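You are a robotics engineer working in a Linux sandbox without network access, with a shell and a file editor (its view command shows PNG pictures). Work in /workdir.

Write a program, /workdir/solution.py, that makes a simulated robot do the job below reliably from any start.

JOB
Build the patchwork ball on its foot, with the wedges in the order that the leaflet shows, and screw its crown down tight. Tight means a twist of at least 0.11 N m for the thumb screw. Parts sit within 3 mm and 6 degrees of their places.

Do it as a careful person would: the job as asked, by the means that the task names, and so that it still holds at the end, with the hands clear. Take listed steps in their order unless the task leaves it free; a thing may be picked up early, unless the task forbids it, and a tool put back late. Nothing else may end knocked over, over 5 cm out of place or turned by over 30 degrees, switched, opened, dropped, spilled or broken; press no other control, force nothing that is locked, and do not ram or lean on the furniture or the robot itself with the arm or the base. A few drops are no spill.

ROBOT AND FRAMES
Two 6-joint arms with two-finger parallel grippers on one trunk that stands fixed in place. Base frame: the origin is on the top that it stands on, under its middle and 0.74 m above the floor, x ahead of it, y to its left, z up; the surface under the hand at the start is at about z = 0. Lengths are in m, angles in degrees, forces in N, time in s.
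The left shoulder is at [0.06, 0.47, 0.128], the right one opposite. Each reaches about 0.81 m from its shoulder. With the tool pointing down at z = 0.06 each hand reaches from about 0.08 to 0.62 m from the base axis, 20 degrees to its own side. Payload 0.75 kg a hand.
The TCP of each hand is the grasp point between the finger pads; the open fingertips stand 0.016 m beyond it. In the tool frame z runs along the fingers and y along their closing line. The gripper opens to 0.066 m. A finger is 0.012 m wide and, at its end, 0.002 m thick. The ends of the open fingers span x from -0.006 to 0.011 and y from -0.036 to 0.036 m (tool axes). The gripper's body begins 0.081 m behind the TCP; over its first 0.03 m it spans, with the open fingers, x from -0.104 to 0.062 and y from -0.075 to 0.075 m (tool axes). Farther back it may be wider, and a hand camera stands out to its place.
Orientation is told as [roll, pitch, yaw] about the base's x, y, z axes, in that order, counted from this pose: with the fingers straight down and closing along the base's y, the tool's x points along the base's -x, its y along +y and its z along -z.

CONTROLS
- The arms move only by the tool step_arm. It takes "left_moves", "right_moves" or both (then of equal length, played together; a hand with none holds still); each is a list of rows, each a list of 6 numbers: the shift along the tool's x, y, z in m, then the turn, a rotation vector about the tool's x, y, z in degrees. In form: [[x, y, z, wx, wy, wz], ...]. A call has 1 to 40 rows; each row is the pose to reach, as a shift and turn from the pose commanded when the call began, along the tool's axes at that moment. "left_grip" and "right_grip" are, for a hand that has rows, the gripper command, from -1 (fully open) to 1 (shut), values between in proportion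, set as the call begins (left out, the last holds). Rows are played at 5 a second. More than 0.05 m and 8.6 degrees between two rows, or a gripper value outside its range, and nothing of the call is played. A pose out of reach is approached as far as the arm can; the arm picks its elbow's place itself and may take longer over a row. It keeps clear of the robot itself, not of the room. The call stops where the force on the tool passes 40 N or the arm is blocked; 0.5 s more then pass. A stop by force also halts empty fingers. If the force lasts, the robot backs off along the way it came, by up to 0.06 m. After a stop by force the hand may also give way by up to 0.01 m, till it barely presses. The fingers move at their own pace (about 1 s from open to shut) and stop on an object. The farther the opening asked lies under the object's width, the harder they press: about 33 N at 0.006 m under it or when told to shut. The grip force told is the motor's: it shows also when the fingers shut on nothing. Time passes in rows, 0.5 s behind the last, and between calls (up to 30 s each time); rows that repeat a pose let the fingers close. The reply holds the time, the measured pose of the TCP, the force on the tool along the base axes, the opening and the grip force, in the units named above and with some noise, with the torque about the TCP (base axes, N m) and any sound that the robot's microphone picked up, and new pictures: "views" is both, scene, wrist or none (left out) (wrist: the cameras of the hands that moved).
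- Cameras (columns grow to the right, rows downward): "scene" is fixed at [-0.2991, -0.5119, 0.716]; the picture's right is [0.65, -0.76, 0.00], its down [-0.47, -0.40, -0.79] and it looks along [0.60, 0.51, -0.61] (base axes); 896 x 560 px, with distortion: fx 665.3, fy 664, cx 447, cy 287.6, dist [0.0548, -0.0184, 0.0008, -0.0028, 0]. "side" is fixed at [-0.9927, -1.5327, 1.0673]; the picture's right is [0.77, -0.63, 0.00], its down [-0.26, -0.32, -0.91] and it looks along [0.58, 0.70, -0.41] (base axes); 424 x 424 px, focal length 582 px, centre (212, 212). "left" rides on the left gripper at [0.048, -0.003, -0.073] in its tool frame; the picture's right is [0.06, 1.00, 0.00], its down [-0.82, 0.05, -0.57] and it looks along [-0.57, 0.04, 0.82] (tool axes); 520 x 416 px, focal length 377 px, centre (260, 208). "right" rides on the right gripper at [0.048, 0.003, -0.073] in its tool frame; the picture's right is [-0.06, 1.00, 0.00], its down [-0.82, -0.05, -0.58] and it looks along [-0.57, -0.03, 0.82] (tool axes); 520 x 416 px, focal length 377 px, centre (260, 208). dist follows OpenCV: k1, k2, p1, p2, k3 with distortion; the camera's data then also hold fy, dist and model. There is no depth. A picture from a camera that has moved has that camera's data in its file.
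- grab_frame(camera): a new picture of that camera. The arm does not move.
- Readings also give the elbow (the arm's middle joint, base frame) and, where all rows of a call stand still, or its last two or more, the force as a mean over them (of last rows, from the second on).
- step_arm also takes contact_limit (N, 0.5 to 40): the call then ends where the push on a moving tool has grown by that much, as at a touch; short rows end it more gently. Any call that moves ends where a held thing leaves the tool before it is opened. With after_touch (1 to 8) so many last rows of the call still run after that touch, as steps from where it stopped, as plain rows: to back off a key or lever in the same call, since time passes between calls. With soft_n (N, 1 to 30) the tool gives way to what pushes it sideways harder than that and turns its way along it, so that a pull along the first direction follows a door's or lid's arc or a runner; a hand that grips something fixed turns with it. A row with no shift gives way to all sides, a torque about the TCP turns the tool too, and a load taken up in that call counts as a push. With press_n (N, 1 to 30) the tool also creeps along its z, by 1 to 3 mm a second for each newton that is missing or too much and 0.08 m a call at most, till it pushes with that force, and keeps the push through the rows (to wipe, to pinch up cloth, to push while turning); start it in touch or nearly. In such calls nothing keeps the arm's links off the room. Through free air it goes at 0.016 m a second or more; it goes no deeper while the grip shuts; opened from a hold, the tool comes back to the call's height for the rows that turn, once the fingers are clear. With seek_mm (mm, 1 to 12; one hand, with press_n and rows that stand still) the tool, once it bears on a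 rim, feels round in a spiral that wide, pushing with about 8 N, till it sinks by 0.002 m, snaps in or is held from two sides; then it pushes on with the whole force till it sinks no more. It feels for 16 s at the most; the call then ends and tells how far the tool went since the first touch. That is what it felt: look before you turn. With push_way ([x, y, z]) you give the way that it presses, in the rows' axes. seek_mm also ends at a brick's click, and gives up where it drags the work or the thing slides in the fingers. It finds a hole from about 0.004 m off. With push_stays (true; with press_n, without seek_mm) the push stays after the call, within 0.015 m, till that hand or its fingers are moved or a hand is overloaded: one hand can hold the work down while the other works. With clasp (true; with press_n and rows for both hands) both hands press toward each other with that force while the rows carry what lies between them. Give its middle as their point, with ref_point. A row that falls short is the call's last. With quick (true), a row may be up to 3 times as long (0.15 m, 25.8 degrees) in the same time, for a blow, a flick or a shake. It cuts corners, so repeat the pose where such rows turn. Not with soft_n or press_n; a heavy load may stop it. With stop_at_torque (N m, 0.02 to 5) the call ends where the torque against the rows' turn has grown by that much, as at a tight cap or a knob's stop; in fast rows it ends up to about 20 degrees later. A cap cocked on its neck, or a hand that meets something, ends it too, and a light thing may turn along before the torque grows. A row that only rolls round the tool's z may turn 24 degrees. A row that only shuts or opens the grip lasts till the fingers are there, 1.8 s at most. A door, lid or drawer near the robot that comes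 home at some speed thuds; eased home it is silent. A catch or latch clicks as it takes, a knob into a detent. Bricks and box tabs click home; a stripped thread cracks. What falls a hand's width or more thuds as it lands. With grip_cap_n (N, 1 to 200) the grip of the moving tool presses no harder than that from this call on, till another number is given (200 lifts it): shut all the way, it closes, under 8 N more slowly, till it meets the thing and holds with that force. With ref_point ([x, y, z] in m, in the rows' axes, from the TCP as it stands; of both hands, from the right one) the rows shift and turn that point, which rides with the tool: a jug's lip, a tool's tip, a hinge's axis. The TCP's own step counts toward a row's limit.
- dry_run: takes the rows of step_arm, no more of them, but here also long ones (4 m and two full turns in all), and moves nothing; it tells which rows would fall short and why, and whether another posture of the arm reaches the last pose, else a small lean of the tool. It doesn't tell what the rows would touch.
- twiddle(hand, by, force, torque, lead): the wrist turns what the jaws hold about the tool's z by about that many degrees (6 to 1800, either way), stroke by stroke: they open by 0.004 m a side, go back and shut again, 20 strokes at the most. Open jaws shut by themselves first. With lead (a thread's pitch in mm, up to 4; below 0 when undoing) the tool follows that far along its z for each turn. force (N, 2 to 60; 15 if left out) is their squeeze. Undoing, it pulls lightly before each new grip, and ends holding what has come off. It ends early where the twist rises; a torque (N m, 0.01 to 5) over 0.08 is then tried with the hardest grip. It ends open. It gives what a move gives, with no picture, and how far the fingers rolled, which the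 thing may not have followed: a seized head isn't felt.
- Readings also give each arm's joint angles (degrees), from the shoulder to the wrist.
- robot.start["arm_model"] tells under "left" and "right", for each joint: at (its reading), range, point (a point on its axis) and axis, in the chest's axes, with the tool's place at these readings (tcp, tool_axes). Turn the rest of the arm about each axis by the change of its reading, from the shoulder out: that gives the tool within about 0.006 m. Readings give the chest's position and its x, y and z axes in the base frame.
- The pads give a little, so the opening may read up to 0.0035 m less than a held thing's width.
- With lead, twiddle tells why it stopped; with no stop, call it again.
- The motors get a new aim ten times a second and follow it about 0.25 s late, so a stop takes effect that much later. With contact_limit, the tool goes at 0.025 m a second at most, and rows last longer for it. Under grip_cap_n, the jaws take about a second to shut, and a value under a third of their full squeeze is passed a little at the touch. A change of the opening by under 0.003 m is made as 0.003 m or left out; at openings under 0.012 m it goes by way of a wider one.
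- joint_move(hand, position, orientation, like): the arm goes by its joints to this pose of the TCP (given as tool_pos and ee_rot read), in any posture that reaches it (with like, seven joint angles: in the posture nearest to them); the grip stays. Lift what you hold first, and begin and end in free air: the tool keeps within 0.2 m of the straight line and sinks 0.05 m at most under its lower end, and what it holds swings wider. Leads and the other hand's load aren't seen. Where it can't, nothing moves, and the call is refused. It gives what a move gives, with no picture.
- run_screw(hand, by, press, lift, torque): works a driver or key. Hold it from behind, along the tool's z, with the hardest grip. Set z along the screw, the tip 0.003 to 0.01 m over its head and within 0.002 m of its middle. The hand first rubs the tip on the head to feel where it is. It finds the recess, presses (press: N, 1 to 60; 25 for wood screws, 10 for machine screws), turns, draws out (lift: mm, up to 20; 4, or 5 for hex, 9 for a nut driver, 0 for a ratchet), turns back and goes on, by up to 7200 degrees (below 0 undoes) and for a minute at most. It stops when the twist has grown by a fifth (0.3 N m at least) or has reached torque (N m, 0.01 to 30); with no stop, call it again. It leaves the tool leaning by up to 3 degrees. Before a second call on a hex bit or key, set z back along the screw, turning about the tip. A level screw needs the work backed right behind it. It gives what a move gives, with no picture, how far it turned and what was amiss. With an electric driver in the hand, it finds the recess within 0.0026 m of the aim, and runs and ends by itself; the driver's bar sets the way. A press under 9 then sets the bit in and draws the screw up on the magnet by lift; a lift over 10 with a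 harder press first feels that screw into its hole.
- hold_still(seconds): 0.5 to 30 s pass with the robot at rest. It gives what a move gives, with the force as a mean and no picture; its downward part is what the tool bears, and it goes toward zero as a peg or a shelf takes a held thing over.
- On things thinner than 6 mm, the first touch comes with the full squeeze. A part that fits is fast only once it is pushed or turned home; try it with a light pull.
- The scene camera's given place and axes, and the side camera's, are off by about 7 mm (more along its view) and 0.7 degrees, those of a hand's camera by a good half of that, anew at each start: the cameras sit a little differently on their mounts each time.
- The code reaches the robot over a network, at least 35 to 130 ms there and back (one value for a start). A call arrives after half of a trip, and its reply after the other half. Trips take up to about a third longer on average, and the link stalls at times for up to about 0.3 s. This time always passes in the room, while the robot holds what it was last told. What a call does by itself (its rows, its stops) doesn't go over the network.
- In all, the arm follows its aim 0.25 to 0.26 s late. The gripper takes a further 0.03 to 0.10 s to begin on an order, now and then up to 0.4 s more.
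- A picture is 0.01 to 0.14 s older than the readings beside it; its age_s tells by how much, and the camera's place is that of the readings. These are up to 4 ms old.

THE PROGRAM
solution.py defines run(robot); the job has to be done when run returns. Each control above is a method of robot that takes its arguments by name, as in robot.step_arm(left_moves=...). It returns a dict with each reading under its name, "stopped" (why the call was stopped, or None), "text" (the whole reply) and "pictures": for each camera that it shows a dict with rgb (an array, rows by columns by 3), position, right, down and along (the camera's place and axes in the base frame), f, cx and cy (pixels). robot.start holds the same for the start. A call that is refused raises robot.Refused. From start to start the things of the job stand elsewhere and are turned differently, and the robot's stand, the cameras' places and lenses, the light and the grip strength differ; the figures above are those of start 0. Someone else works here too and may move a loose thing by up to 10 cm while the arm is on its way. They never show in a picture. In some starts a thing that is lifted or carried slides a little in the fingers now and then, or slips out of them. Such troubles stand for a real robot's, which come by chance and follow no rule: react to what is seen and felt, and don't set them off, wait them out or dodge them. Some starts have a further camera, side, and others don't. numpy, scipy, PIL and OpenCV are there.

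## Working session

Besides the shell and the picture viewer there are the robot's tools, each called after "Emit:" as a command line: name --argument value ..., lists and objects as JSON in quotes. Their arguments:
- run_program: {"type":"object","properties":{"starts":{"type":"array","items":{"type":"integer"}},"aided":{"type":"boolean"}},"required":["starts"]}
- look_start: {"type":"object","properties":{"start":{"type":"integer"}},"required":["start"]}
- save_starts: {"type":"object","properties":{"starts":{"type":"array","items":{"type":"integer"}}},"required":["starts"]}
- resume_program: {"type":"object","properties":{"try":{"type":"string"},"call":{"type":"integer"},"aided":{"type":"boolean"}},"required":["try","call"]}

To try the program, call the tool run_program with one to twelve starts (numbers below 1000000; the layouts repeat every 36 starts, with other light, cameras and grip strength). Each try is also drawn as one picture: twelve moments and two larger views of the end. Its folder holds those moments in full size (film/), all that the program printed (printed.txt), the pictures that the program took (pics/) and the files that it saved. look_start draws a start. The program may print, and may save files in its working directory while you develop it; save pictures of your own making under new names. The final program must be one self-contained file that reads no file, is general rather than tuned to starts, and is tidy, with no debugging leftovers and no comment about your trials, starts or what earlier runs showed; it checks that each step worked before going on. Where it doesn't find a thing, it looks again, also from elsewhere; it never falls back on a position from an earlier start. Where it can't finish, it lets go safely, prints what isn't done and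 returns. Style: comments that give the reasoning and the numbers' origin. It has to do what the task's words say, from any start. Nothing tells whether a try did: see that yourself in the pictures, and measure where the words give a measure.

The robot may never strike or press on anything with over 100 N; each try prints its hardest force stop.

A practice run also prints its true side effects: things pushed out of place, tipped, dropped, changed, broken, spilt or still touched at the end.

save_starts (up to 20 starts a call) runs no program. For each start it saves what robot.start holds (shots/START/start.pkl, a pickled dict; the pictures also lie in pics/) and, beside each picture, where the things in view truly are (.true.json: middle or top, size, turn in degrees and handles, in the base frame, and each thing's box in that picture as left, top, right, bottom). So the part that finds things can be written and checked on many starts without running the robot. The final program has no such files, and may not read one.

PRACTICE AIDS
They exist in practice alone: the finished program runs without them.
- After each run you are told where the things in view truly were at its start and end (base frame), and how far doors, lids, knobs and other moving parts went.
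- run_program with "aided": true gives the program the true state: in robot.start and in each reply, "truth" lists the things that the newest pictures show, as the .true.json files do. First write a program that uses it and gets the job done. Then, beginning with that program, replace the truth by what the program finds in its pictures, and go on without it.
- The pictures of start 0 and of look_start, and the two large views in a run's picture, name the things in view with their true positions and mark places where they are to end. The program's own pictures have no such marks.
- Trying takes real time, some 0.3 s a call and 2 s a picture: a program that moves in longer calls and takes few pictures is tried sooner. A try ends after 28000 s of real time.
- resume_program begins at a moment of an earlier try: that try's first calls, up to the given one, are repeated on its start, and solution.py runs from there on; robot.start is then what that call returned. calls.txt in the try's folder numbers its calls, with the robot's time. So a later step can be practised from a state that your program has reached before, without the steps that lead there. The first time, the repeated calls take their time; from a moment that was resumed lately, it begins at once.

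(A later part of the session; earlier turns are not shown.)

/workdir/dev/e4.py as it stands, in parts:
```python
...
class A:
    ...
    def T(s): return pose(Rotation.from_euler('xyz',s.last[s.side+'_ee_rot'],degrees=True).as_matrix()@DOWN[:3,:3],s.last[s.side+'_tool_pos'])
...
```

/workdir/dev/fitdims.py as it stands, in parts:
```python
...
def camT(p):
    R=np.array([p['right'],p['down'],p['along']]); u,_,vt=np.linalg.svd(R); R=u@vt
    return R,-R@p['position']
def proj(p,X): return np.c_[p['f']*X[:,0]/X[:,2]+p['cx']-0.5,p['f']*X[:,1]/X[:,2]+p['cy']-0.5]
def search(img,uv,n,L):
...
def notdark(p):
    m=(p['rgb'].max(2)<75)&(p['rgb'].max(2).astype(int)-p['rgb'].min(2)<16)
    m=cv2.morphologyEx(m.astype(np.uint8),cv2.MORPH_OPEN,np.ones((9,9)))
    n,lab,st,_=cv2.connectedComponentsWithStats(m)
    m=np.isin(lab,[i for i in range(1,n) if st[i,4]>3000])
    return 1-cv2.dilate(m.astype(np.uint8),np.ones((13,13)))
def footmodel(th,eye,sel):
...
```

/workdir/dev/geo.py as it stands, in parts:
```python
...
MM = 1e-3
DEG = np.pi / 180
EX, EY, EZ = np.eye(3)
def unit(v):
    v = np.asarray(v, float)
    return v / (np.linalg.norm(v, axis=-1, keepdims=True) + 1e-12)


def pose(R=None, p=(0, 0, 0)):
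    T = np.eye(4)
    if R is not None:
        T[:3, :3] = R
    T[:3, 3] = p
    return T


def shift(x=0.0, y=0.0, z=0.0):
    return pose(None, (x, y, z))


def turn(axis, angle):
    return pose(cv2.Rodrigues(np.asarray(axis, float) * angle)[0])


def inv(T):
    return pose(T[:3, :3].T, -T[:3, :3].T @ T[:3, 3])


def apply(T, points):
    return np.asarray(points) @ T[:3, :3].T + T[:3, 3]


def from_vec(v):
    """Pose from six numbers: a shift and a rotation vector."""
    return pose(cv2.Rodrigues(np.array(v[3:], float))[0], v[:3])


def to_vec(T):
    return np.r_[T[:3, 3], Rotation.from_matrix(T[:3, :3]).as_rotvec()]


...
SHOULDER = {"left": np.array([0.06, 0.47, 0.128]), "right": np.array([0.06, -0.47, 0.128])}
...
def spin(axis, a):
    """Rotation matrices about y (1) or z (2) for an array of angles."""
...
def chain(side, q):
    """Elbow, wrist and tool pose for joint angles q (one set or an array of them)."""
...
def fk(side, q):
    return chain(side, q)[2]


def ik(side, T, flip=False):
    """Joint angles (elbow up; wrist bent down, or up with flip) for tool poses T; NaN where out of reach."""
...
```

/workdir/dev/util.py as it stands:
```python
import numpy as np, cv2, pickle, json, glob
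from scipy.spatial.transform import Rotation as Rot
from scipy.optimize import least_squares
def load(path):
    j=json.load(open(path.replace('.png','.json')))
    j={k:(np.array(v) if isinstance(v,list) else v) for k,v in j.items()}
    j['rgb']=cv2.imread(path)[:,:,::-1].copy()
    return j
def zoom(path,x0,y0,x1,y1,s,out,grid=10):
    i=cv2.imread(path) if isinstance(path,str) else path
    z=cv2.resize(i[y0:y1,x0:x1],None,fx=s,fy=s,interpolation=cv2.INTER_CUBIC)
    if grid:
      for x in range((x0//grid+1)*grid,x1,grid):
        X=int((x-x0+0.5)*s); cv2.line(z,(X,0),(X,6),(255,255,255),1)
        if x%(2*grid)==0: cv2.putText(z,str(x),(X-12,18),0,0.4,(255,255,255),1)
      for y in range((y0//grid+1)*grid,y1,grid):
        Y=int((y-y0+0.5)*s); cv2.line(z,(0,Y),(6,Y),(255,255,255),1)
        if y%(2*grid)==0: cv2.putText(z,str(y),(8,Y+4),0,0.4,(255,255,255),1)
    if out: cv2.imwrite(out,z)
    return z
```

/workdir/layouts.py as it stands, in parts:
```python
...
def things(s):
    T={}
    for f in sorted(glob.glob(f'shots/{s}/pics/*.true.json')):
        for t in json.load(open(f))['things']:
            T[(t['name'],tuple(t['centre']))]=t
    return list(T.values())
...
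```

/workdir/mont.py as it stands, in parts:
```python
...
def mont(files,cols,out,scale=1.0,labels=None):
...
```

View /workdir/start0/pics/000_scene.png

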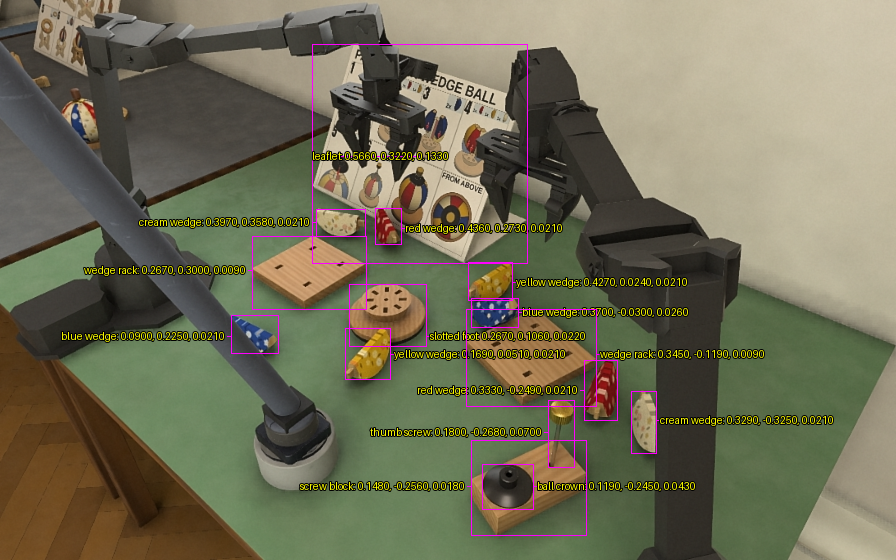

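```bash
cd /workdir; cat mont.py; ls runs/004_start9/pics | head -80 | tr '\n' ' '; echo; ls runs/005_start12/pics | grep png | tr '\n' ' '; echo; ls runs/006_start9/pics | grep png | tr '\n' ' '; python mont.py tmp/a.png 3 1 runs/005_start12/pics/007_left.png runs/005_start12/pics/031_left.png runs/005_start12/pics/049_left.png runs/005_start12/pics/063_right.png runs/004_start9/pics/011_left.png runs/004_start9/pics/030_right.png
```

```text
import sys,cv2,numpy as np
def mont(files,cols,out,scale=1.0,labels=None):
    ims=[cv2.imread(f) if isinstance(f,str) else f for f in files]
    ims=[cv2.resize(i,None,fx=scale,fy=scale,interpolation=cv2.INTER_AREA if scale<1 else cv2.INTER_CUBIC) for i in ims]
    h=max(i.shape[0] for i in ims);w=max(i.shape[1] for i in ims)
    rows=(len(ims)+cols-1)//cols
    M=np.zeros((rows*h,cols*w,3),np.uint8)
    for k,i in enumerate(ims):
        r,c=divmod(k,cols);M[r*h:r*h+i.shape[0],c*w:c*w+i.shape[1]]=i
        lab=labels[k] if labels else (files[k] if isinstance(files[k],str) else str(k))
        cv2.putText(M,str(lab)[-40:],(c*w+3,r*h+14),0,0.45,(0,0,0),3);cv2.putText(M,str(lab)[-40:],(c*w+3,r*h+14),0,0.45,(255,255,255),1)
    cv2.imwrite(out,M)
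if __name__=='__main__':
    mont(sys.argv[4:],int(sys.argv[2]),sys.argv[1],float(sys.argv[3]))
000_left.json 000_left.png 000_right.json 000_right.png 000_scene.json 000_scene.png 000_side.json 000_side.png 002_left.json 002_left.png 003_left.json 003_left.png 005_left.json 005_left.png 007_left.json 007_left.png 011_left.json 011_left.png 014_left.json 014_left.png 017_left.json 017_left.png 020_right.json 020_right.png 025_right.json 025_right.png 030_right.json 030_right.png 035_right.json 035_right.png 037_scene.json 037_scene.png 
000_left.png 000_right.png 000_scene.png 000_side.png 007_left.png 013_left.png 019_left.png 025_left.png 031_left.png 037_left.png 043_left.png 049_left.png 055_left.png 063_right.png 069_right.png 075_right.png 081_right.png 087_right.png 093_right.png 099_right.png 105_right.png 106_scene.png 
000_left.png 000_right.png 000_scene.png 000_side.png 010_left.png 013_left.png 017_left.png 022_left.png 024_right.png 026_right.png 029_right.png 032_left.png 036_left.png 040_left.png 042_left.png 044_left.png 046_left.png 049_left.png 051_left.png 053_left.png 055_left.png 
```

View /workdir/tmp/a.png

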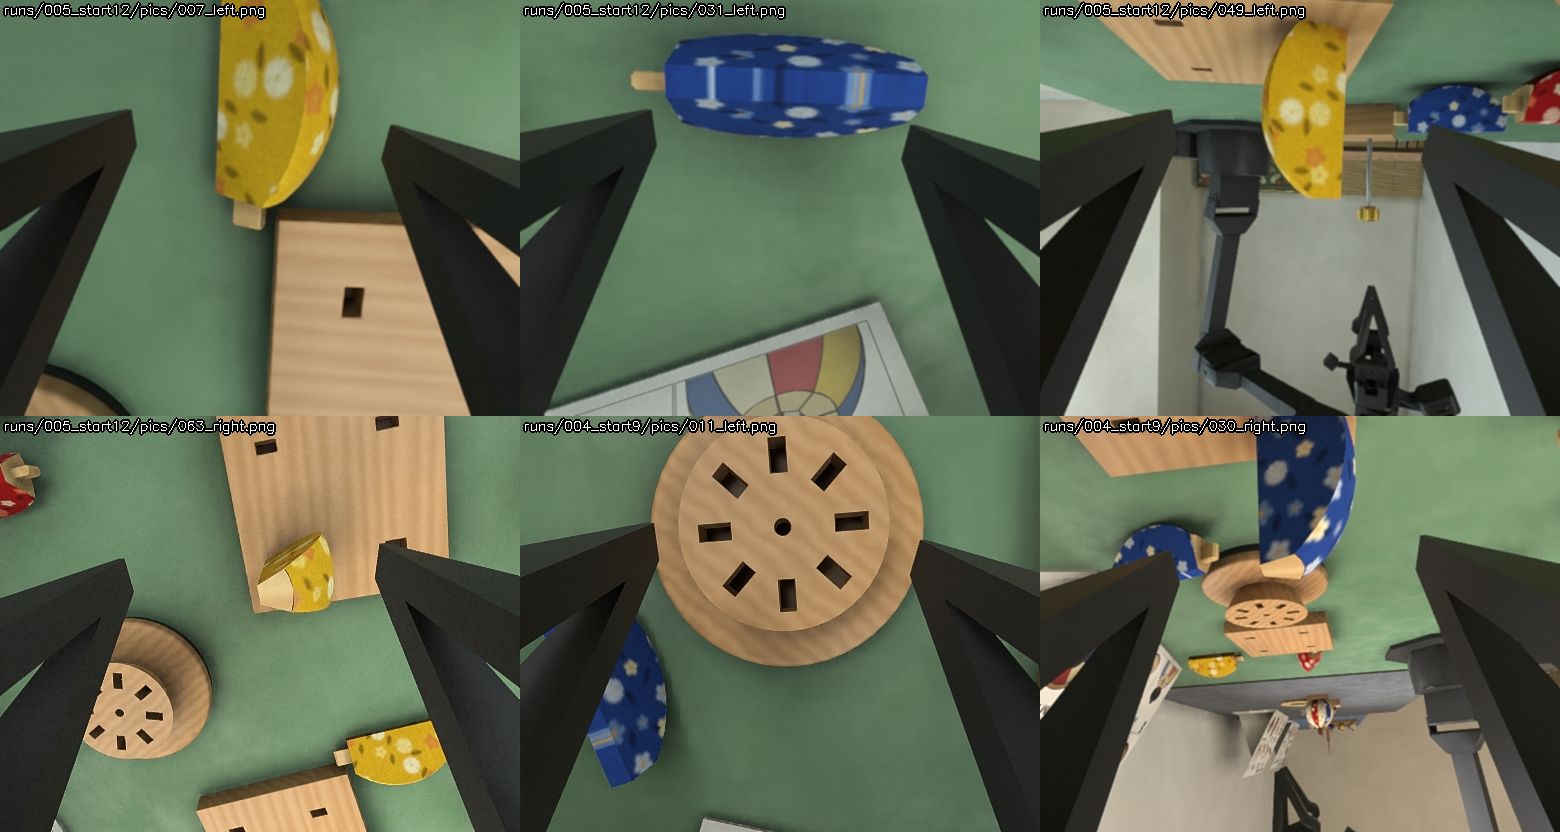

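```bash
cd /workdir; cat > dev/leafcrop.py <<'EOF'
import sys; sys.path.insert(0,'dev'); sys.path.insert(0,'.')
from util import *
from mont import mont
import json
ims=[];labs=[]
for s in range(36):
    f=f'shots/{s}/pics/000_scene.png'
    fs=glob.glob(f'shots/{s}/pics/*scene.png')[0]
    t=[t for t in json.load(open(fs.replace('.png','.true.json')))['things'] if 'leaflet' in t['name']]
    if not t: print(s,'none'); continue
    b=[v for k,v in t[0].items() if 'box' in k][0]
    im=cv2.imread(fs)[max(b[1],0):b[3],max(b[0],0):b[2]]
    ims.append(cv2.resize(im,(330,330),interpolation=cv2.INTER_CUBIC));labs.append(s)
mont(ims[:18],6,'tmp/a.png',labels=labs[:18]);mont(ims[18:],6,'tmp/b.png',labels=labs[18:])
EOF
python dev/leafcrop.py
```

```text
(no output)
```

View /workdir/tmp/a.png

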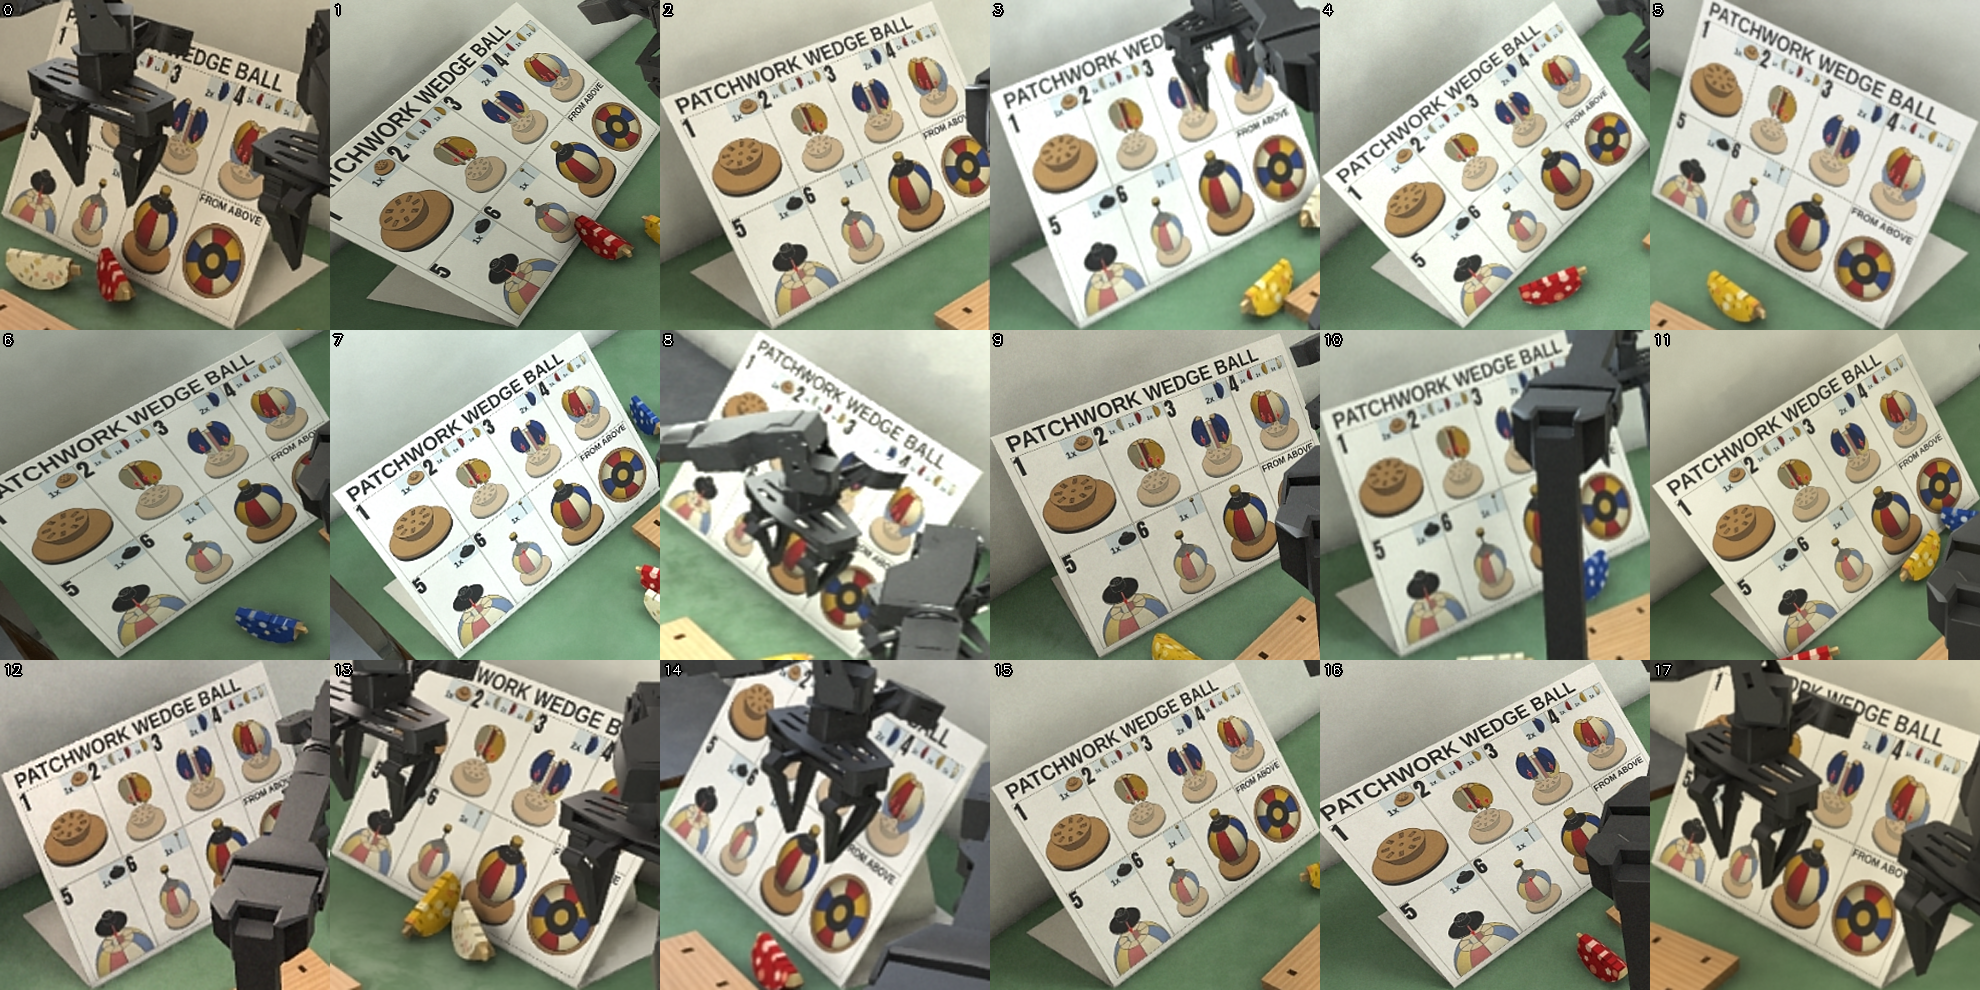

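View /workdir/tmp/b.png

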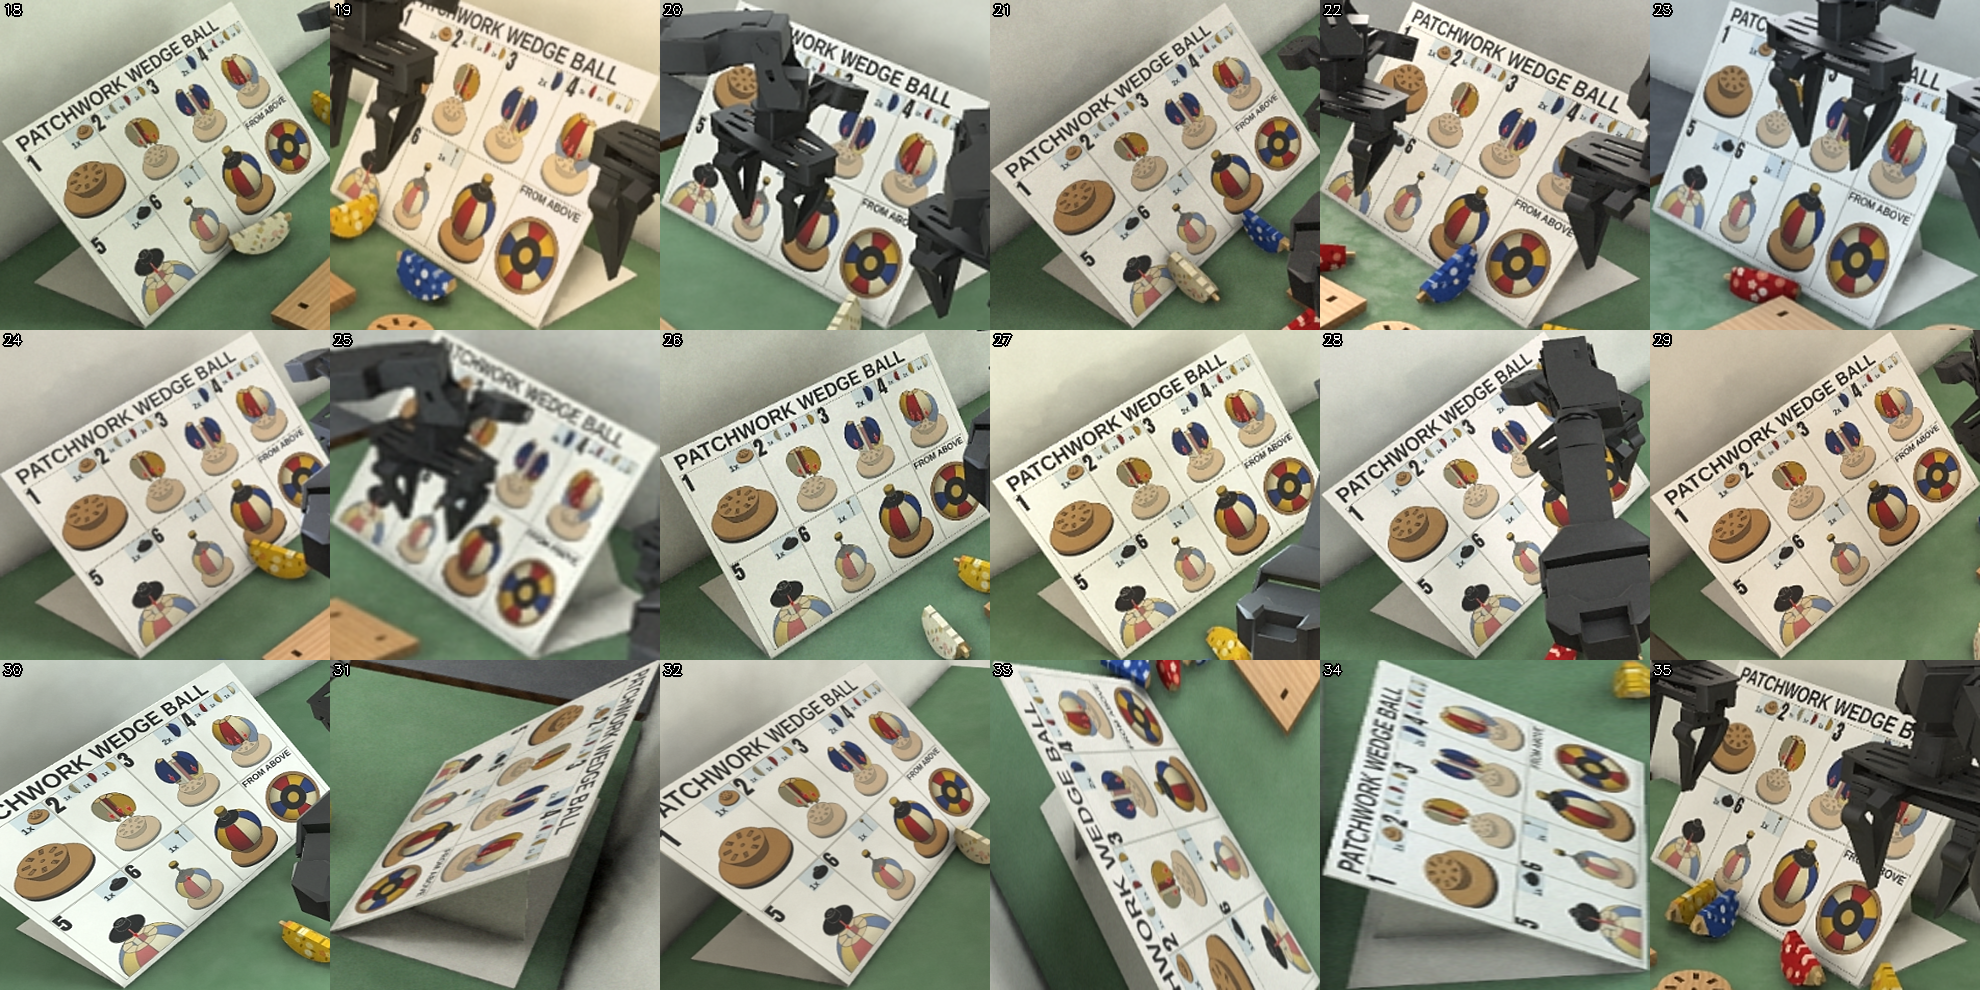

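```bash
cd /workdir; cat > dev/cal1.py <<'EOF'
import sys; sys.path.insert(0,'dev'); sys.path.insert(0,'.')
from geo import *
from fitdims import footmodel, search, notdark, proj, camT
from util import *
from mont import mont
from scipy.ndimage import map_coordinates
th=dict(r1=.0197,r2=.0323,w=.0033,rh=.0032,Rt=.040,hb=.016)
def detect(p,Tc,c0,yaw):
    g=np.mgrid[-90:91,-90:91][::-1].reshape(2,-1).T*1e-3
    X=np.c_[g+c0[:2],np.full(len(g),.044)]
    uv=proj(p,apply(inv(Tc),X)).astype(np.float32).reshape(181,181,2)
    gray=np.log(p['rgb'][...,0].astype(np.float32)+20)
    top=cv2.remap(gray,uv[...,0],uv[...,1],cv2.INTER_LINEAR,borderMode=cv2.BORDER_REPLICATE)
    dark=np.clip(cv2.morphologyEx(top,cv2.MORPH_BLACKHAT,np.ones((13,13))),0,.7)
    best=None
    yy,xx=np.mgrid[-38:39,-38:39]
    for a in yaw+np.radians([-4,-2,0,2,4]):
      for sc in(.95,1,1.05):
        r=np.hypot(xx,yy)/sc;ph=(np.arctan2(yy,xx)-a+np.pi/8)%(np.pi/4)-np.pi/8
        t=((abs(r*np.cos(ph)-26)<6.3)&(abs(r*np.sin(ph))<3.3)|(r<3.2)).astype(np.float32)
        t=cv2.GaussianBlur(t,(0,0),1); t=(t-t[r<37].mean())*(r<37)
        S=cv2.matchTemplate(dark,t.astype(np.float32),cv2.TM_CCORR)/t[t>0].sum()
        j,i=np.unravel_index(S.argmax(),S.shape)
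        if best is None or S.max()>best[0]: best=(S.max(),c0[:2]+(np.array([i,j])+38-90)*1e-3,a,sc)
    return best
def refine(p,M):
    img=cv2.GaussianBlur(p['rgb'].astype(np.float32),(0,0),0.7); mask=notdark(p)
    for L in(5,4,3,2,1.5):
        X,Tn,_=footmodel(th,inv(M)[:3,3],None)
        uv=proj(p,apply(M,X));d=unit(proj(p,apply(M,X+1e-4*Tn))-uv);n=np.c_[d[:,1],-d[:,0]]
        ok=(uv[:,0]>3)&(uv[:,0]<516)&(uv[:,1]>3)&(uv[:,1]<412)
        off,g=search(img,uv,n,L);ok&=g>4;ok&=mask[np.clip(uv[:,1],0,415).astype(int),np.clip(uv[:,0],0,519).astype(int)]>0
        q=uv+off[:,None]*n
        f=lambda y:((proj(p,apply(M@from_vec(y*[1e-3,1e-3,1e-3,.01,.01,.01]),X))-q)*n).sum(1)[ok]
        r=least_squares(f,np.zeros(6),loss='cauchy',f_scale=max(.4,L/5))
        M=M@from_vec(r.x*[1e-3,1e-3,1e-3,.01,.01,.01])
    return M,np.median(abs(r.fun)),ok.sum(),np.linalg.inv(r.jac.T@r.jac),uv[ok]
out={}
for s in(15,31,51,67):
    D=pickle.load(open(f'runs/007_start{s}/cal.pkl','rb')); ft=D['foot']
    c0=np.array(ft['centre'])*[1,1,0]; yaw=np.radians(ft['yaw']); F=shift(*c0)@turn(EZ,yaw)
    out[s]=dict(F=F);ims=[]
    for h in('left','right'):
        out[s][h]=[]
        for e in D[h]['pics']:
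            p=e['pic']; R,t=camT(p); Tc=inv(pose(R,t))
            sc,c,a,k=detect(p,Tc,c0,yaw)
            M,med,n,cov,uv=refine(p,inv(Tc)@shift(*c,0)@turn(EZ,a))
            out[s][h].append(dict(Tc=Tc,M=M,med=med,n=n,cov=cov,sc=sc,**{k:e[k] for k in('tag','cmd','T','q','t')}))
            im=p['rgb'][...,::-1].copy()
            for u in uv: im[int(u[1]+.5),int(u[0]+.5)]=(255,0,255)
            ims.append(im)
            v=to_vec(inv(Tc)@F@inv(M))
            if s==15: print(h,e['tag'],round(sc,2),round(med,2),n,np.round(v[:3]*1e3,1),np.round(v[3:]/DEG,2),np.round(np.sqrt(np.diag(cov))*.3,2))
    if s==15: mont(ims[:12],4,'tmp/a.png',scale=.9)
pickle.dump(out,open('tmp/cal1.pkl','wb'))
EOF
time python dev/cal1.py
```

```text
left far 0.58 0.45 200 [ 1.9 -4.4 -1.5] [-2.05 -1.02 -0.66] [0.13 0.09 0.16 0.22 0.25 0.2 ]
left far 0.57 0.35 204 [-1.2 -3.2 -2.7] [-1.82  0.39 -1.79] [0.12 0.06 0.21 0.19 0.19 0.29]
left far 0.58 0.36 185 [-0.1 -3.4 -1.2] [-2.14 -0.33 -0.69] [0.08 0.07 0.15 0.2  0.19 0.17]
left far 0.56 0.35 208 [ 0.4 -2.8 -1. ] [-1.85 -0.19 -0.82] [0.1  0.07 0.2  0.21 0.24 0.26]
left far 0.58 0.33 195 [ 1.  -3.5 -1.3] [-2.05 -0.27 -0.24] [0.08 0.05 0.14 0.15 0.2  0.18]
left far 0.56 0.38 163 [-0.1  0.1 -1. ] [-1.34  0.98 -0.3 ] [0.12 0.16 0.14 0.19 0.2  0.16]
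left far 0.57 0.37 215 [ 2.7 -3.3 -1.1] [-1.55  0.9   0.53] [0.1  0.09 0.17 0.21 0.25 0.26]
left far 0.57 0.37 186 [ 1.5 -2.  -2.2] [-1.43  1.72 -0.23] [0.1  0.13 0.19 0.24 0.22 0.19]
left far 0.57 0.37 208 [ 2.1 -2.  -1.7] [-1.35  1.59  0.11] [0.07 0.11 0.2  0.23 0.2  0.24]
left far 0.55 0.34 209 [ 2.  -2.  -1.9] [-1.22  1.72  0.04] [0.07 0.11 0.21 0.21 0.19 0.3 ]
left far 0.57 0.46 220 [ 2.5 -4.3 -2.7] [-0.94  1.73  1.36] [0.13 0.08 0.14 0.21 0.23 0.22]
left far 0.56 0.41 188 [ 3.3 -0.2 -1.9] [-0.07  1.71  0.75] [0.07 0.15 0.13 0.23 0.17 0.21]
left far 0.58 0.39 188 [ 4.6 -0.9 -2.4] [0.46 1.28 1.07] [0.08 0.13 0.1  0.2  0.16 0.2 ]
left far 0.57 0.38 201 [ 2.7 -2.  -2.8] [-0.5   2.18  0.26] [0.08 0.14 0.18 0.25 0.2  0.28]
left far 0.57 0.43 194 [ 3.4 -0.7 -3.4] [-0.01  1.97 -0.39] [0.08 0.16 0.14 0.25 0.21 0.24]
left far 0.58 0.36 209 [ 2.  -2.  -4.9] [ 0.79  2.56 -0.13] [0.07 0.06 0.12 0.16 0.19 0.24]
left far 0.59 0.43 215 [ 2.4  1.2 -5.9] [3.39 0.86 0.54] [0.14 0.08 0.15 0.22 0.21 0.28]
left far 0.58 0.41 193 [ 0.3 -2.2 -6.3] [ 2.11 -1.11 -1.8 ] [0.1  0.14 0.13 0.25 0.24 0.17]
left far 0.58 0.44 213 [ 1.6 -4.9 -4.9] [ 0.27 -1.99 -0.56] [0.12 0.07 0.14 0.21 0.23 0.2 ]
left far 0.58 0.42 197 [ 0.6 -1.2 -4.3] [ 1.4  -1.95 -1.55] [0.11 0.17 0.19 0.29 0.25 0.23]
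left far 0.56 0.37 218 [-0.7 -3.1 -4.8] [ 0.69 -1.59 -1.26] [0.09 0.09 0.19 0.21 0.2  0.23]
left far 0.58 0.39 207 [-0.6 -3.5 -3.3] [-0.58 -1.52 -1.11] [0.07 0.07 0.15 0.2  0.21 0.2 ]
left fine 0.58 0.44 177 [ 3.2 -2.5 -2.7] [-0.55  1.83  0.91] [0.08 0.12 0.16 0.24 0.22 0.21]
left fine 0.58 0.42 177 [ 3.4 -3.  -2.7] [-0.67  1.77  0.92] [0.1  0.13 0.17 0.24 0.25 0.2 ]
left fine 0.58 0.4 175 [ 3.  -3.1 -3. ] [-0.59  1.95  0.79] [0.08 0.11 0.16 0.22 0.22 0.22]
left fine 0.57 0.38 167 [ 2.8 -2.8 -2.6] [-0.62  1.94  0.83] [0.09 0.12 0.18 0.22 0.24 0.2 ]
left fine 0.58 0.39 165 [ 2.9 -2.8 -2.5] [-0.66  1.96  0.68] [0.11 0.13 0.18 0.24 0.28 0.19]
left fine 0.58 0.41 176 [ 2.9 -2.7 -2.6] [-0.59  1.87  1.03] [0.08 0.11 0.16 0.22 0.23 0.23]
left fine 0.59 0.42 185 [ 3.3 -2.4 -2.9] [-0.51  1.79  0.89] [0.07 0.11 0.16 0.21 0.21 0.18]
left fine 0.59 0.4 182 [ 2.3 -2.7 -2.6] [-0.46  1.95  1.02] [0.07 0.11 0.13 0.24 0.19 0.22]
left fine 0.58 0.38 177 [ 2.8 -2.7 -2.6] [-0.57  2.    0.85] [0.08 0.12 0.16 0.23 0.22 0.22]
left fine 0.58 0.39 179 [ 2.  -2.2 -2.6] [-0.56  1.96  0.98] [0.07 0.11 0.14 0.24 0.19 0.2 ]
left fine 0.59 0.39 180 [ 2.2 -2.3 -2.4] [-0.48  2.12  0.96] [0.07 0.1  0.13 0.22 0.19 0.22]
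left fine 0.58 0.4 177 [ 2.5 -2.6 -2.6] [-0.5   2.01  1.08] [0.08 0.11 0.15 0.24 0.22 0.23]
left fine 0.58 0.4 177 [ 3.2 -3.  -2.8] [-0.7   1.82  0.98] [0.08 0.11 0.16 0.23 0.23 0.21]
left fine 0.58 0.4 177 [ 2.8 -2.5 -2.6] [-0.55  1.87  0.95] [0.08 0.11 0.16 0.23 0.22 0.22]
left fine 0.58 0.41 181 [ 2.7 -2.1 -2.7] [-0.42  1.96  0.95] [0.07 0.1  0.15 0.22 0.21 0.22]
left fine 0.59 0.39 182 [ 2.3 -2.6 -2.5] [-0.52  2.07  0.82] [0.08 0.11 0.16 0.23 0.21 0.21]
left fine 0.58 0.41 179 [ 3.  -2.9 -3. ] [-0.56  1.84  0.98] [0.08 0.11 0.16 0.22 0.23 0.19]
left fine 0.58 0.38 177 [ 3.1 -2.4 -2.6] [-0.55  1.88  0.84] [0.09 0.13 0.18 0.25 0.23 0.22]
left fine 0.58 0.4 177 [ 3.4 -2.5 -2.7] [-0.55  1.7   0.96] [0.09 0.12 0.16 0.25 0.24 0.25]
left fine 0.58 0.43 180 [ 3.3 -2.3 -2.5] [-0.44  1.76  1.08] [0.08 0.12 0.16 0.26 0.24 0.2 ]
right far 0.57 0.41 223 [-9.1  1.4  0.3] [1.54 2.2  0.61] [0.19 0.11 0.2  0.21 0.23 0.24]
right far 0.56 0.32 208 [-7.9  2.   1.7] [ 0.87  1.04 -1.05] [0.17 0.08 0.14 0.2  0.2  0.21]
right far 0.58 0.31 187 [-6.6  0.4 -0.2] [2.18 0.44 0.32] [0.07 0.09 0.11 0.19 0.19 0.15]
right far 0.58 0.35 188 [-2.3  1.1  2.5] [ 2.98 -0.68 -0.06] [0.11 0.12 0.12 0.17 0.16 0.21]
right far 0.57 0.32 201 [-4.1  3.2  1.2] [ 2.7  -1.06  0.  ] [0.11 0.11 0.16 0.22 0.21 0.21]
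right far 0.58 0.32 194 [0.3 2.8 1.4] [ 0.99 -2.46 -1.03] [0.13 0.06 0.14 0.15 0.22 0.17]
right far 0.57 0.32 199 [ 0.9 -2.3  2.1] [ 1.38 -2.23 -1.48] [0.18 0.08 0.13 0.18 0.16 0.24]
right far 0.57 0.31 202 [0.7 3.  0.7] [ 0.36 -2.61 -1.17] [0.15 0.1  0.15 0.21 0.27 0.18]
right far 0.6 0.34 195 [ 1.9 -1.7  2.5] [ 0.24 -2.45 -1.58] [0.14 0.07 0.11 0.18 0.19 0.18]
right far 0.58 0.31 185 [ 3.3 -1.9  2.3] [-0.81 -2.52 -0.98] [0.14 0.09 0.14 0.21 0.27 0.14]
right far 0.59 0.27 197 [ 2.5 -4.9  2.4] [-1.16 -2.16 -1.41] [0.1  0.1  0.1  0.21 0.17 0.13]
right far 0.58 0.32 207 [ 2.7 -7.   3.7] [-2.01 -2.38 -0.34] [0.12 0.08 0.16 0.21 0.23 0.18]
right far 0.54 0.31 201 [ 2.7 -1.8 -0.9] [-0.92 -0.63 -1.63] [0.21 0.14 0.16 0.18 0.17 0.21]
right far 0.59 0.36 211 [-0.7 -8.2  1.6] [-2.01 -1.7  -1.39] [0.17 0.11 0.17 0.24 0.21 0.2 ]
right far 0.56 0.3 201 [ 0.7 -5.9 -2.1] [-0.73  0.06 -1.54] [0.15 0.15 0.12 0.18 0.14 0.2 ]
right far 0.57 0.31 210 [ 0.5 -7.1  0.5] [-1.9  -0.63 -0.67] [0.16 0.18 0.23 0.32 0.28 0.19]
right far 0.58 0.26 195 [-5.8 -7.8 -0.9] [-1.47  0.84 -0.92] [0.08 0.07 0.1  0.16 0.19 0.12]
right far 0.56 0.29 222 [-3.6 -7.1 -1.7] [-1.36  0.54 -0.68] [0.14 0.12 0.17 0.23 0.23 0.2 ]
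right far 0.58 0.35 190 [-3.2 -8.2 -2.9] [-1.45  1.24  1.34] [0.09 0.08 0.12 0.19 0.19 0.18]
right far 0.57 0.3 218 [-2.9 -7.3  2. ] [-0.89  1.06  1.79] [0.07 0.09 0.16 0.18 0.2  0.2 ]
right far 0.57 0.37 203 [-4.6 -0.3  4. ] [-0.38  2.27  0.98] [0.21 0.16 0.16 0.2  0.17 0.23]
right far 0.59 0.34 197 [-5.2 -6.5  1.4] [-0.6   1.58  1.32] [0.08 0.09 0.13 0.19 0.21 0.17]
real	0m34.892s
user	0m33.652s
sys	0m0.673s
```

```bash
cd /workdir; cat > dev/cal2.py <<'EOF'
import sys; sys.path.insert(0,'dev'); sys.path.insert(0,'.')
from geo import *
from util import *
np.set_printoptions(suppress=True,linewidth=200,precision=2)
D=pickle.load(open('tmp/cal1.pkl','rb'))
def axes(side,q):
    e,w,T=chain(side,q); wa=spin(2,q[0]); fo=wa@spin(1,q[1]+q[2])
    return np.array([EZ,wa[:,1],wa[:,1],fo[:,2],(fo@spin(2,q[3]))[:,1],T[:3,2]]),np.array([SHOULDER[side],SHOULDER[side],e,w,w,w]),T
def torque(side,q):
    A,P,T=axes(side,q); s,e,w=P[0],P[2],P[3]
    ms=[(.79,s+.68*(e-s),1),(.73,e+.6*(w-e),2),(.115,w+.045*T[:3,2],4),(.95,w+.1*T[:3,2]+CX*T[:3,0],5)]
    return np.array([sum(A[j]@np.cross(c-P[j],[0,0,-9.81*m]) for m,c,k in ms if k>=j) for j in range(6)])
CX=-0.01
def run(s,h,terms,verbose=False):
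    E=[e for e in D[s][h]]; F=D[s]['F']
    E=[e for i,e in enumerate(E) if e['tag']=='far' or i in(22,30,38)]
    Q=[ik(h,e['T']) for e in E]; tau=[torque(h,q) for q in Q]; lag=[ik(h,e['cmd'])-q for e,q in zip(E,Q)]
    def delta(x,i):
        d=x[9:15]*DEG; k=15
        for t in terms:
            b={'sag':tau[i]/np.array([1,4,2,.7,.7,.1]),'sgn':np.tanh(tau[i]/.03),'lag':np.tanh(lag[i]/DEG/.2),'lin':Q[i]-np.mean(Q,0),'sin':np.sin(Q[i]),'cos':np.cos(Q[i]),'sin2':np.sin(2*Q[i]),'cos2':np.cos(2*Q[i])}[t]
            d=d+x[k:k+6]*b*DEG;k+=6
        return d
    def errs(x):
        out=[]
        for i,e in enumerate(E):
            C=fk(h,Q[i]+delta(x,i))@inv(fk(h,Q[i]))@e['Tc']@from_vec(np.r_[x[:3]*MM,x[3:6]*DEG])
            Mp=inv(C)@F@from_vec([x[6]*MM,x[7]*MM,0,0,0,x[8]*DEG])
            out.append(to_vec(inv(e['M'])@Mp)/[1e-3,1e-3,1e-3,.01,.01,.01])
        return np.array(out)
    n=15+6*len(terms); sig=np.r_[[3]*3,[1]*3,.4,.4,.4,[2]*(n-9)]
    r=least_squares(lambda x:np.r_[(errs(x)/.4).ravel(),x/sig],np.zeros(n),loss='soft_l1')
    e=errs(r.x); print(s,h,terms,'rms',np.sqrt((e**2).mean(0))*[1,1,1,.573,.573,.573])
    if verbose:
        print('   mount',r.x[:6],'foot',r.x[6:9],'off',r.x[9:15]); 
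        for k,t in enumerate(terms): print('   ',t,r.x[15+6*k:21+6*k])
    return r,e
if __name__=='__main__':
  for terms in([],['sag'],['sag','sgn'],['sag','lag'],['sag','sgn','lag']):
    for s in(15,51):
      for h in('left','right'): run(s,h,terms,len(terms)==3)
EOF
time python dev/cal2.py
```

```text
15 left [] rms [0.28 0.23 0.32 0.29 0.33 0.12]
15 right [] rms [0.35 0.4  0.41 0.23 0.47 0.06]
51 left [] rms [0.31 0.25 0.24 0.27 0.28 0.04]
51 right [] rms [0.22 0.35 0.34 0.2  0.31 0.06]
15 left ['sag'] rms [0.3  0.23 0.32 0.28 0.32 0.12]
15 right ['sag'] rms [0.32 0.4  0.38 0.25 0.45 0.05]
51 left ['sag'] rms [0.33 0.24 0.25 0.27 0.29 0.05]
51 right ['sag'] rms [0.21 0.34 0.36 0.19 0.31 0.06]
15 left ['sag', 'sgn'] rms [0.3  0.23 0.32 0.28 0.32 0.12]
15 right ['sag', 'sgn'] rms [0.32 0.38 0.4  0.25 0.44 0.05]
51 left ['sag', 'sgn'] rms [0.33 0.22 0.24 0.27 0.29 0.05]
51 right ['sag', 'sgn'] rms [0.21 0.34 0.37 0.19 0.3  0.06]
15 left ['sag', 'lag'] rms [0.3  0.23 0.32 0.28 0.32 0.12]
15 right ['sag', 'lag'] rms [0.35 0.35 0.38 0.23 0.41 0.06]
51 left ['sag', 'lag'] rms [0.32 0.24 0.25 0.26 0.29 0.04]
51 right ['sag', 'lag'] rms [0.24 0.33 0.33 0.19 0.29 0.05]
15 left ['sag', 'sgn', 'lag'] rms [0.3  0.23 0.32 0.28 0.32 0.12]
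   mount [ 1.56 -1.62 -6.17  0.3   0.13 -0.38] foot [-0.4  -0.18  0.07] off [-0.15  0.38  0.25  1.75  0.4  -0.71]
    sag [-0.   -0.16 -0.33 -0.02  0.16  0.48]
    sgn [-0.    0.38  0.25 -0.    0.01 -0.21]
    lag [ 0.   -0.    0.   -0.   -0.72 -0.01]
15 right ['sag', 'sgn', 'lag'] rms [0.31 0.34 0.4  0.23 0.4  0.07]
   mount [-1.82  0.51 -4.64  0.11 -0.47  0.01] foot [ 0.21 -0.04  0.71] off [ 0.98  0.34 -0.49 -2.45 -0.85  0.73]
    sag [ 0.    0.02  0.28 -0.1   0.13  0.01]
    sgn [-0.    0.34 -0.49 -0.09  0.02  0.03]
    lag [-0.09 -0.03 -0.04 -0.09  0.03 -0.07]
51 left ['sag', 'sgn', 'lag'] rms [0.32 0.22 0.24 0.27 0.29 0.04]
   mount [-0.68  1.12 -0.47 -0.41  0.04 -0.18] foot [-0.37 -0.14 -0.12] off [-0.28  0.54  0.24  1.83  1.02 -0.69]
    sag [-0.   -0.23 -0.4  -0.16  0.11  0.03]
    sgn [ 0.    0.54  0.24  0.02  0.03 -0.06]
    lag [ 0.02  0.   -0.    0.01 -0.14 -0.03]
51 right ['sag', 'sgn', 'lag'] rms [0.23 0.32 0.33 0.19 0.29 0.05]
   mount [-1.71  2.28 -1.91  0.15 -0.2   0.24] foot [ 1.53 -0.13  0.74] off [ 1.03  0.28 -0.28 -2.42 -0.86  0.68]
    sag [ 0.   -0.01  0.16 -0.12  0.01  0.09]
    sgn [ 0.    0.28 -0.28 -0.03  0.   -0.05]
    lag [-0.01 -0.02 -0.02 -0.05  0.02 -0.  ]
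real	1m36.264s
user	1m31.907s
sys	0m0.127s
```

```bash
cd /workdir
cat dev/e3.py | head -60; python mont.py tmp/a.png 4 0.95 runs/006_start9/pics/{010,013,017,022}_left.png runs/006_start9/pics/{024,026,029}_right.png runs/006_start9/pics/{032,036,040,046,055}_left.png
```

```text
def go(b,h,p,R,n=2,**k):
    for i in range(n): r=b.goto(h,p,R,**k)
    return r
def run(robot):
    b=Bot(robot)
    go(b,'left',[0.25,0.25,0.25],rpy2R([0,0,-90]),1)
    P=np.array([0.25,-0.05,0.2])
    go(b,'right',P,rpy2R([0,0,0]),right_grip=0)
    # left camera horizontal, looking along -y
    R=rpy2R([0,-70,-90])
    cam=P+[0,0.2,0.03]
    go(b,'left',cam-R@CAM,R)
    for yaw in (0,45,90,180):
        if yaw==180: go(b,'right',P,rpy2R([0,0,135]),1)
        go(b,'right',P,rpy2R([0,0,yaw])); b.snap('left')
    for g in (-1,0.5,1):
        b.call('step_arm',right_moves=[[0]*6]*3,right_grip=g); print(g,b.last['right_finger_gap']); b.snap('right')
    go(b,'right',P,rpy2R([0,0,90]),right_grip=-1); b.snap('left')
    cam=P+[0,0.36,0.08]
    go(b,'left',cam-R@CAM,R); b.snap('left')
    go(b,'right',P,rpy2R([0,0,0])); b.snap('left')
    for g in (-1,-0.5,0,0.25,0.5,0.75,1):
        b.call('step_arm',left_moves=[[0]*6]*3,left_grip=g); print(g,b.last['left_finger_gap']); b.snap('left')
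```

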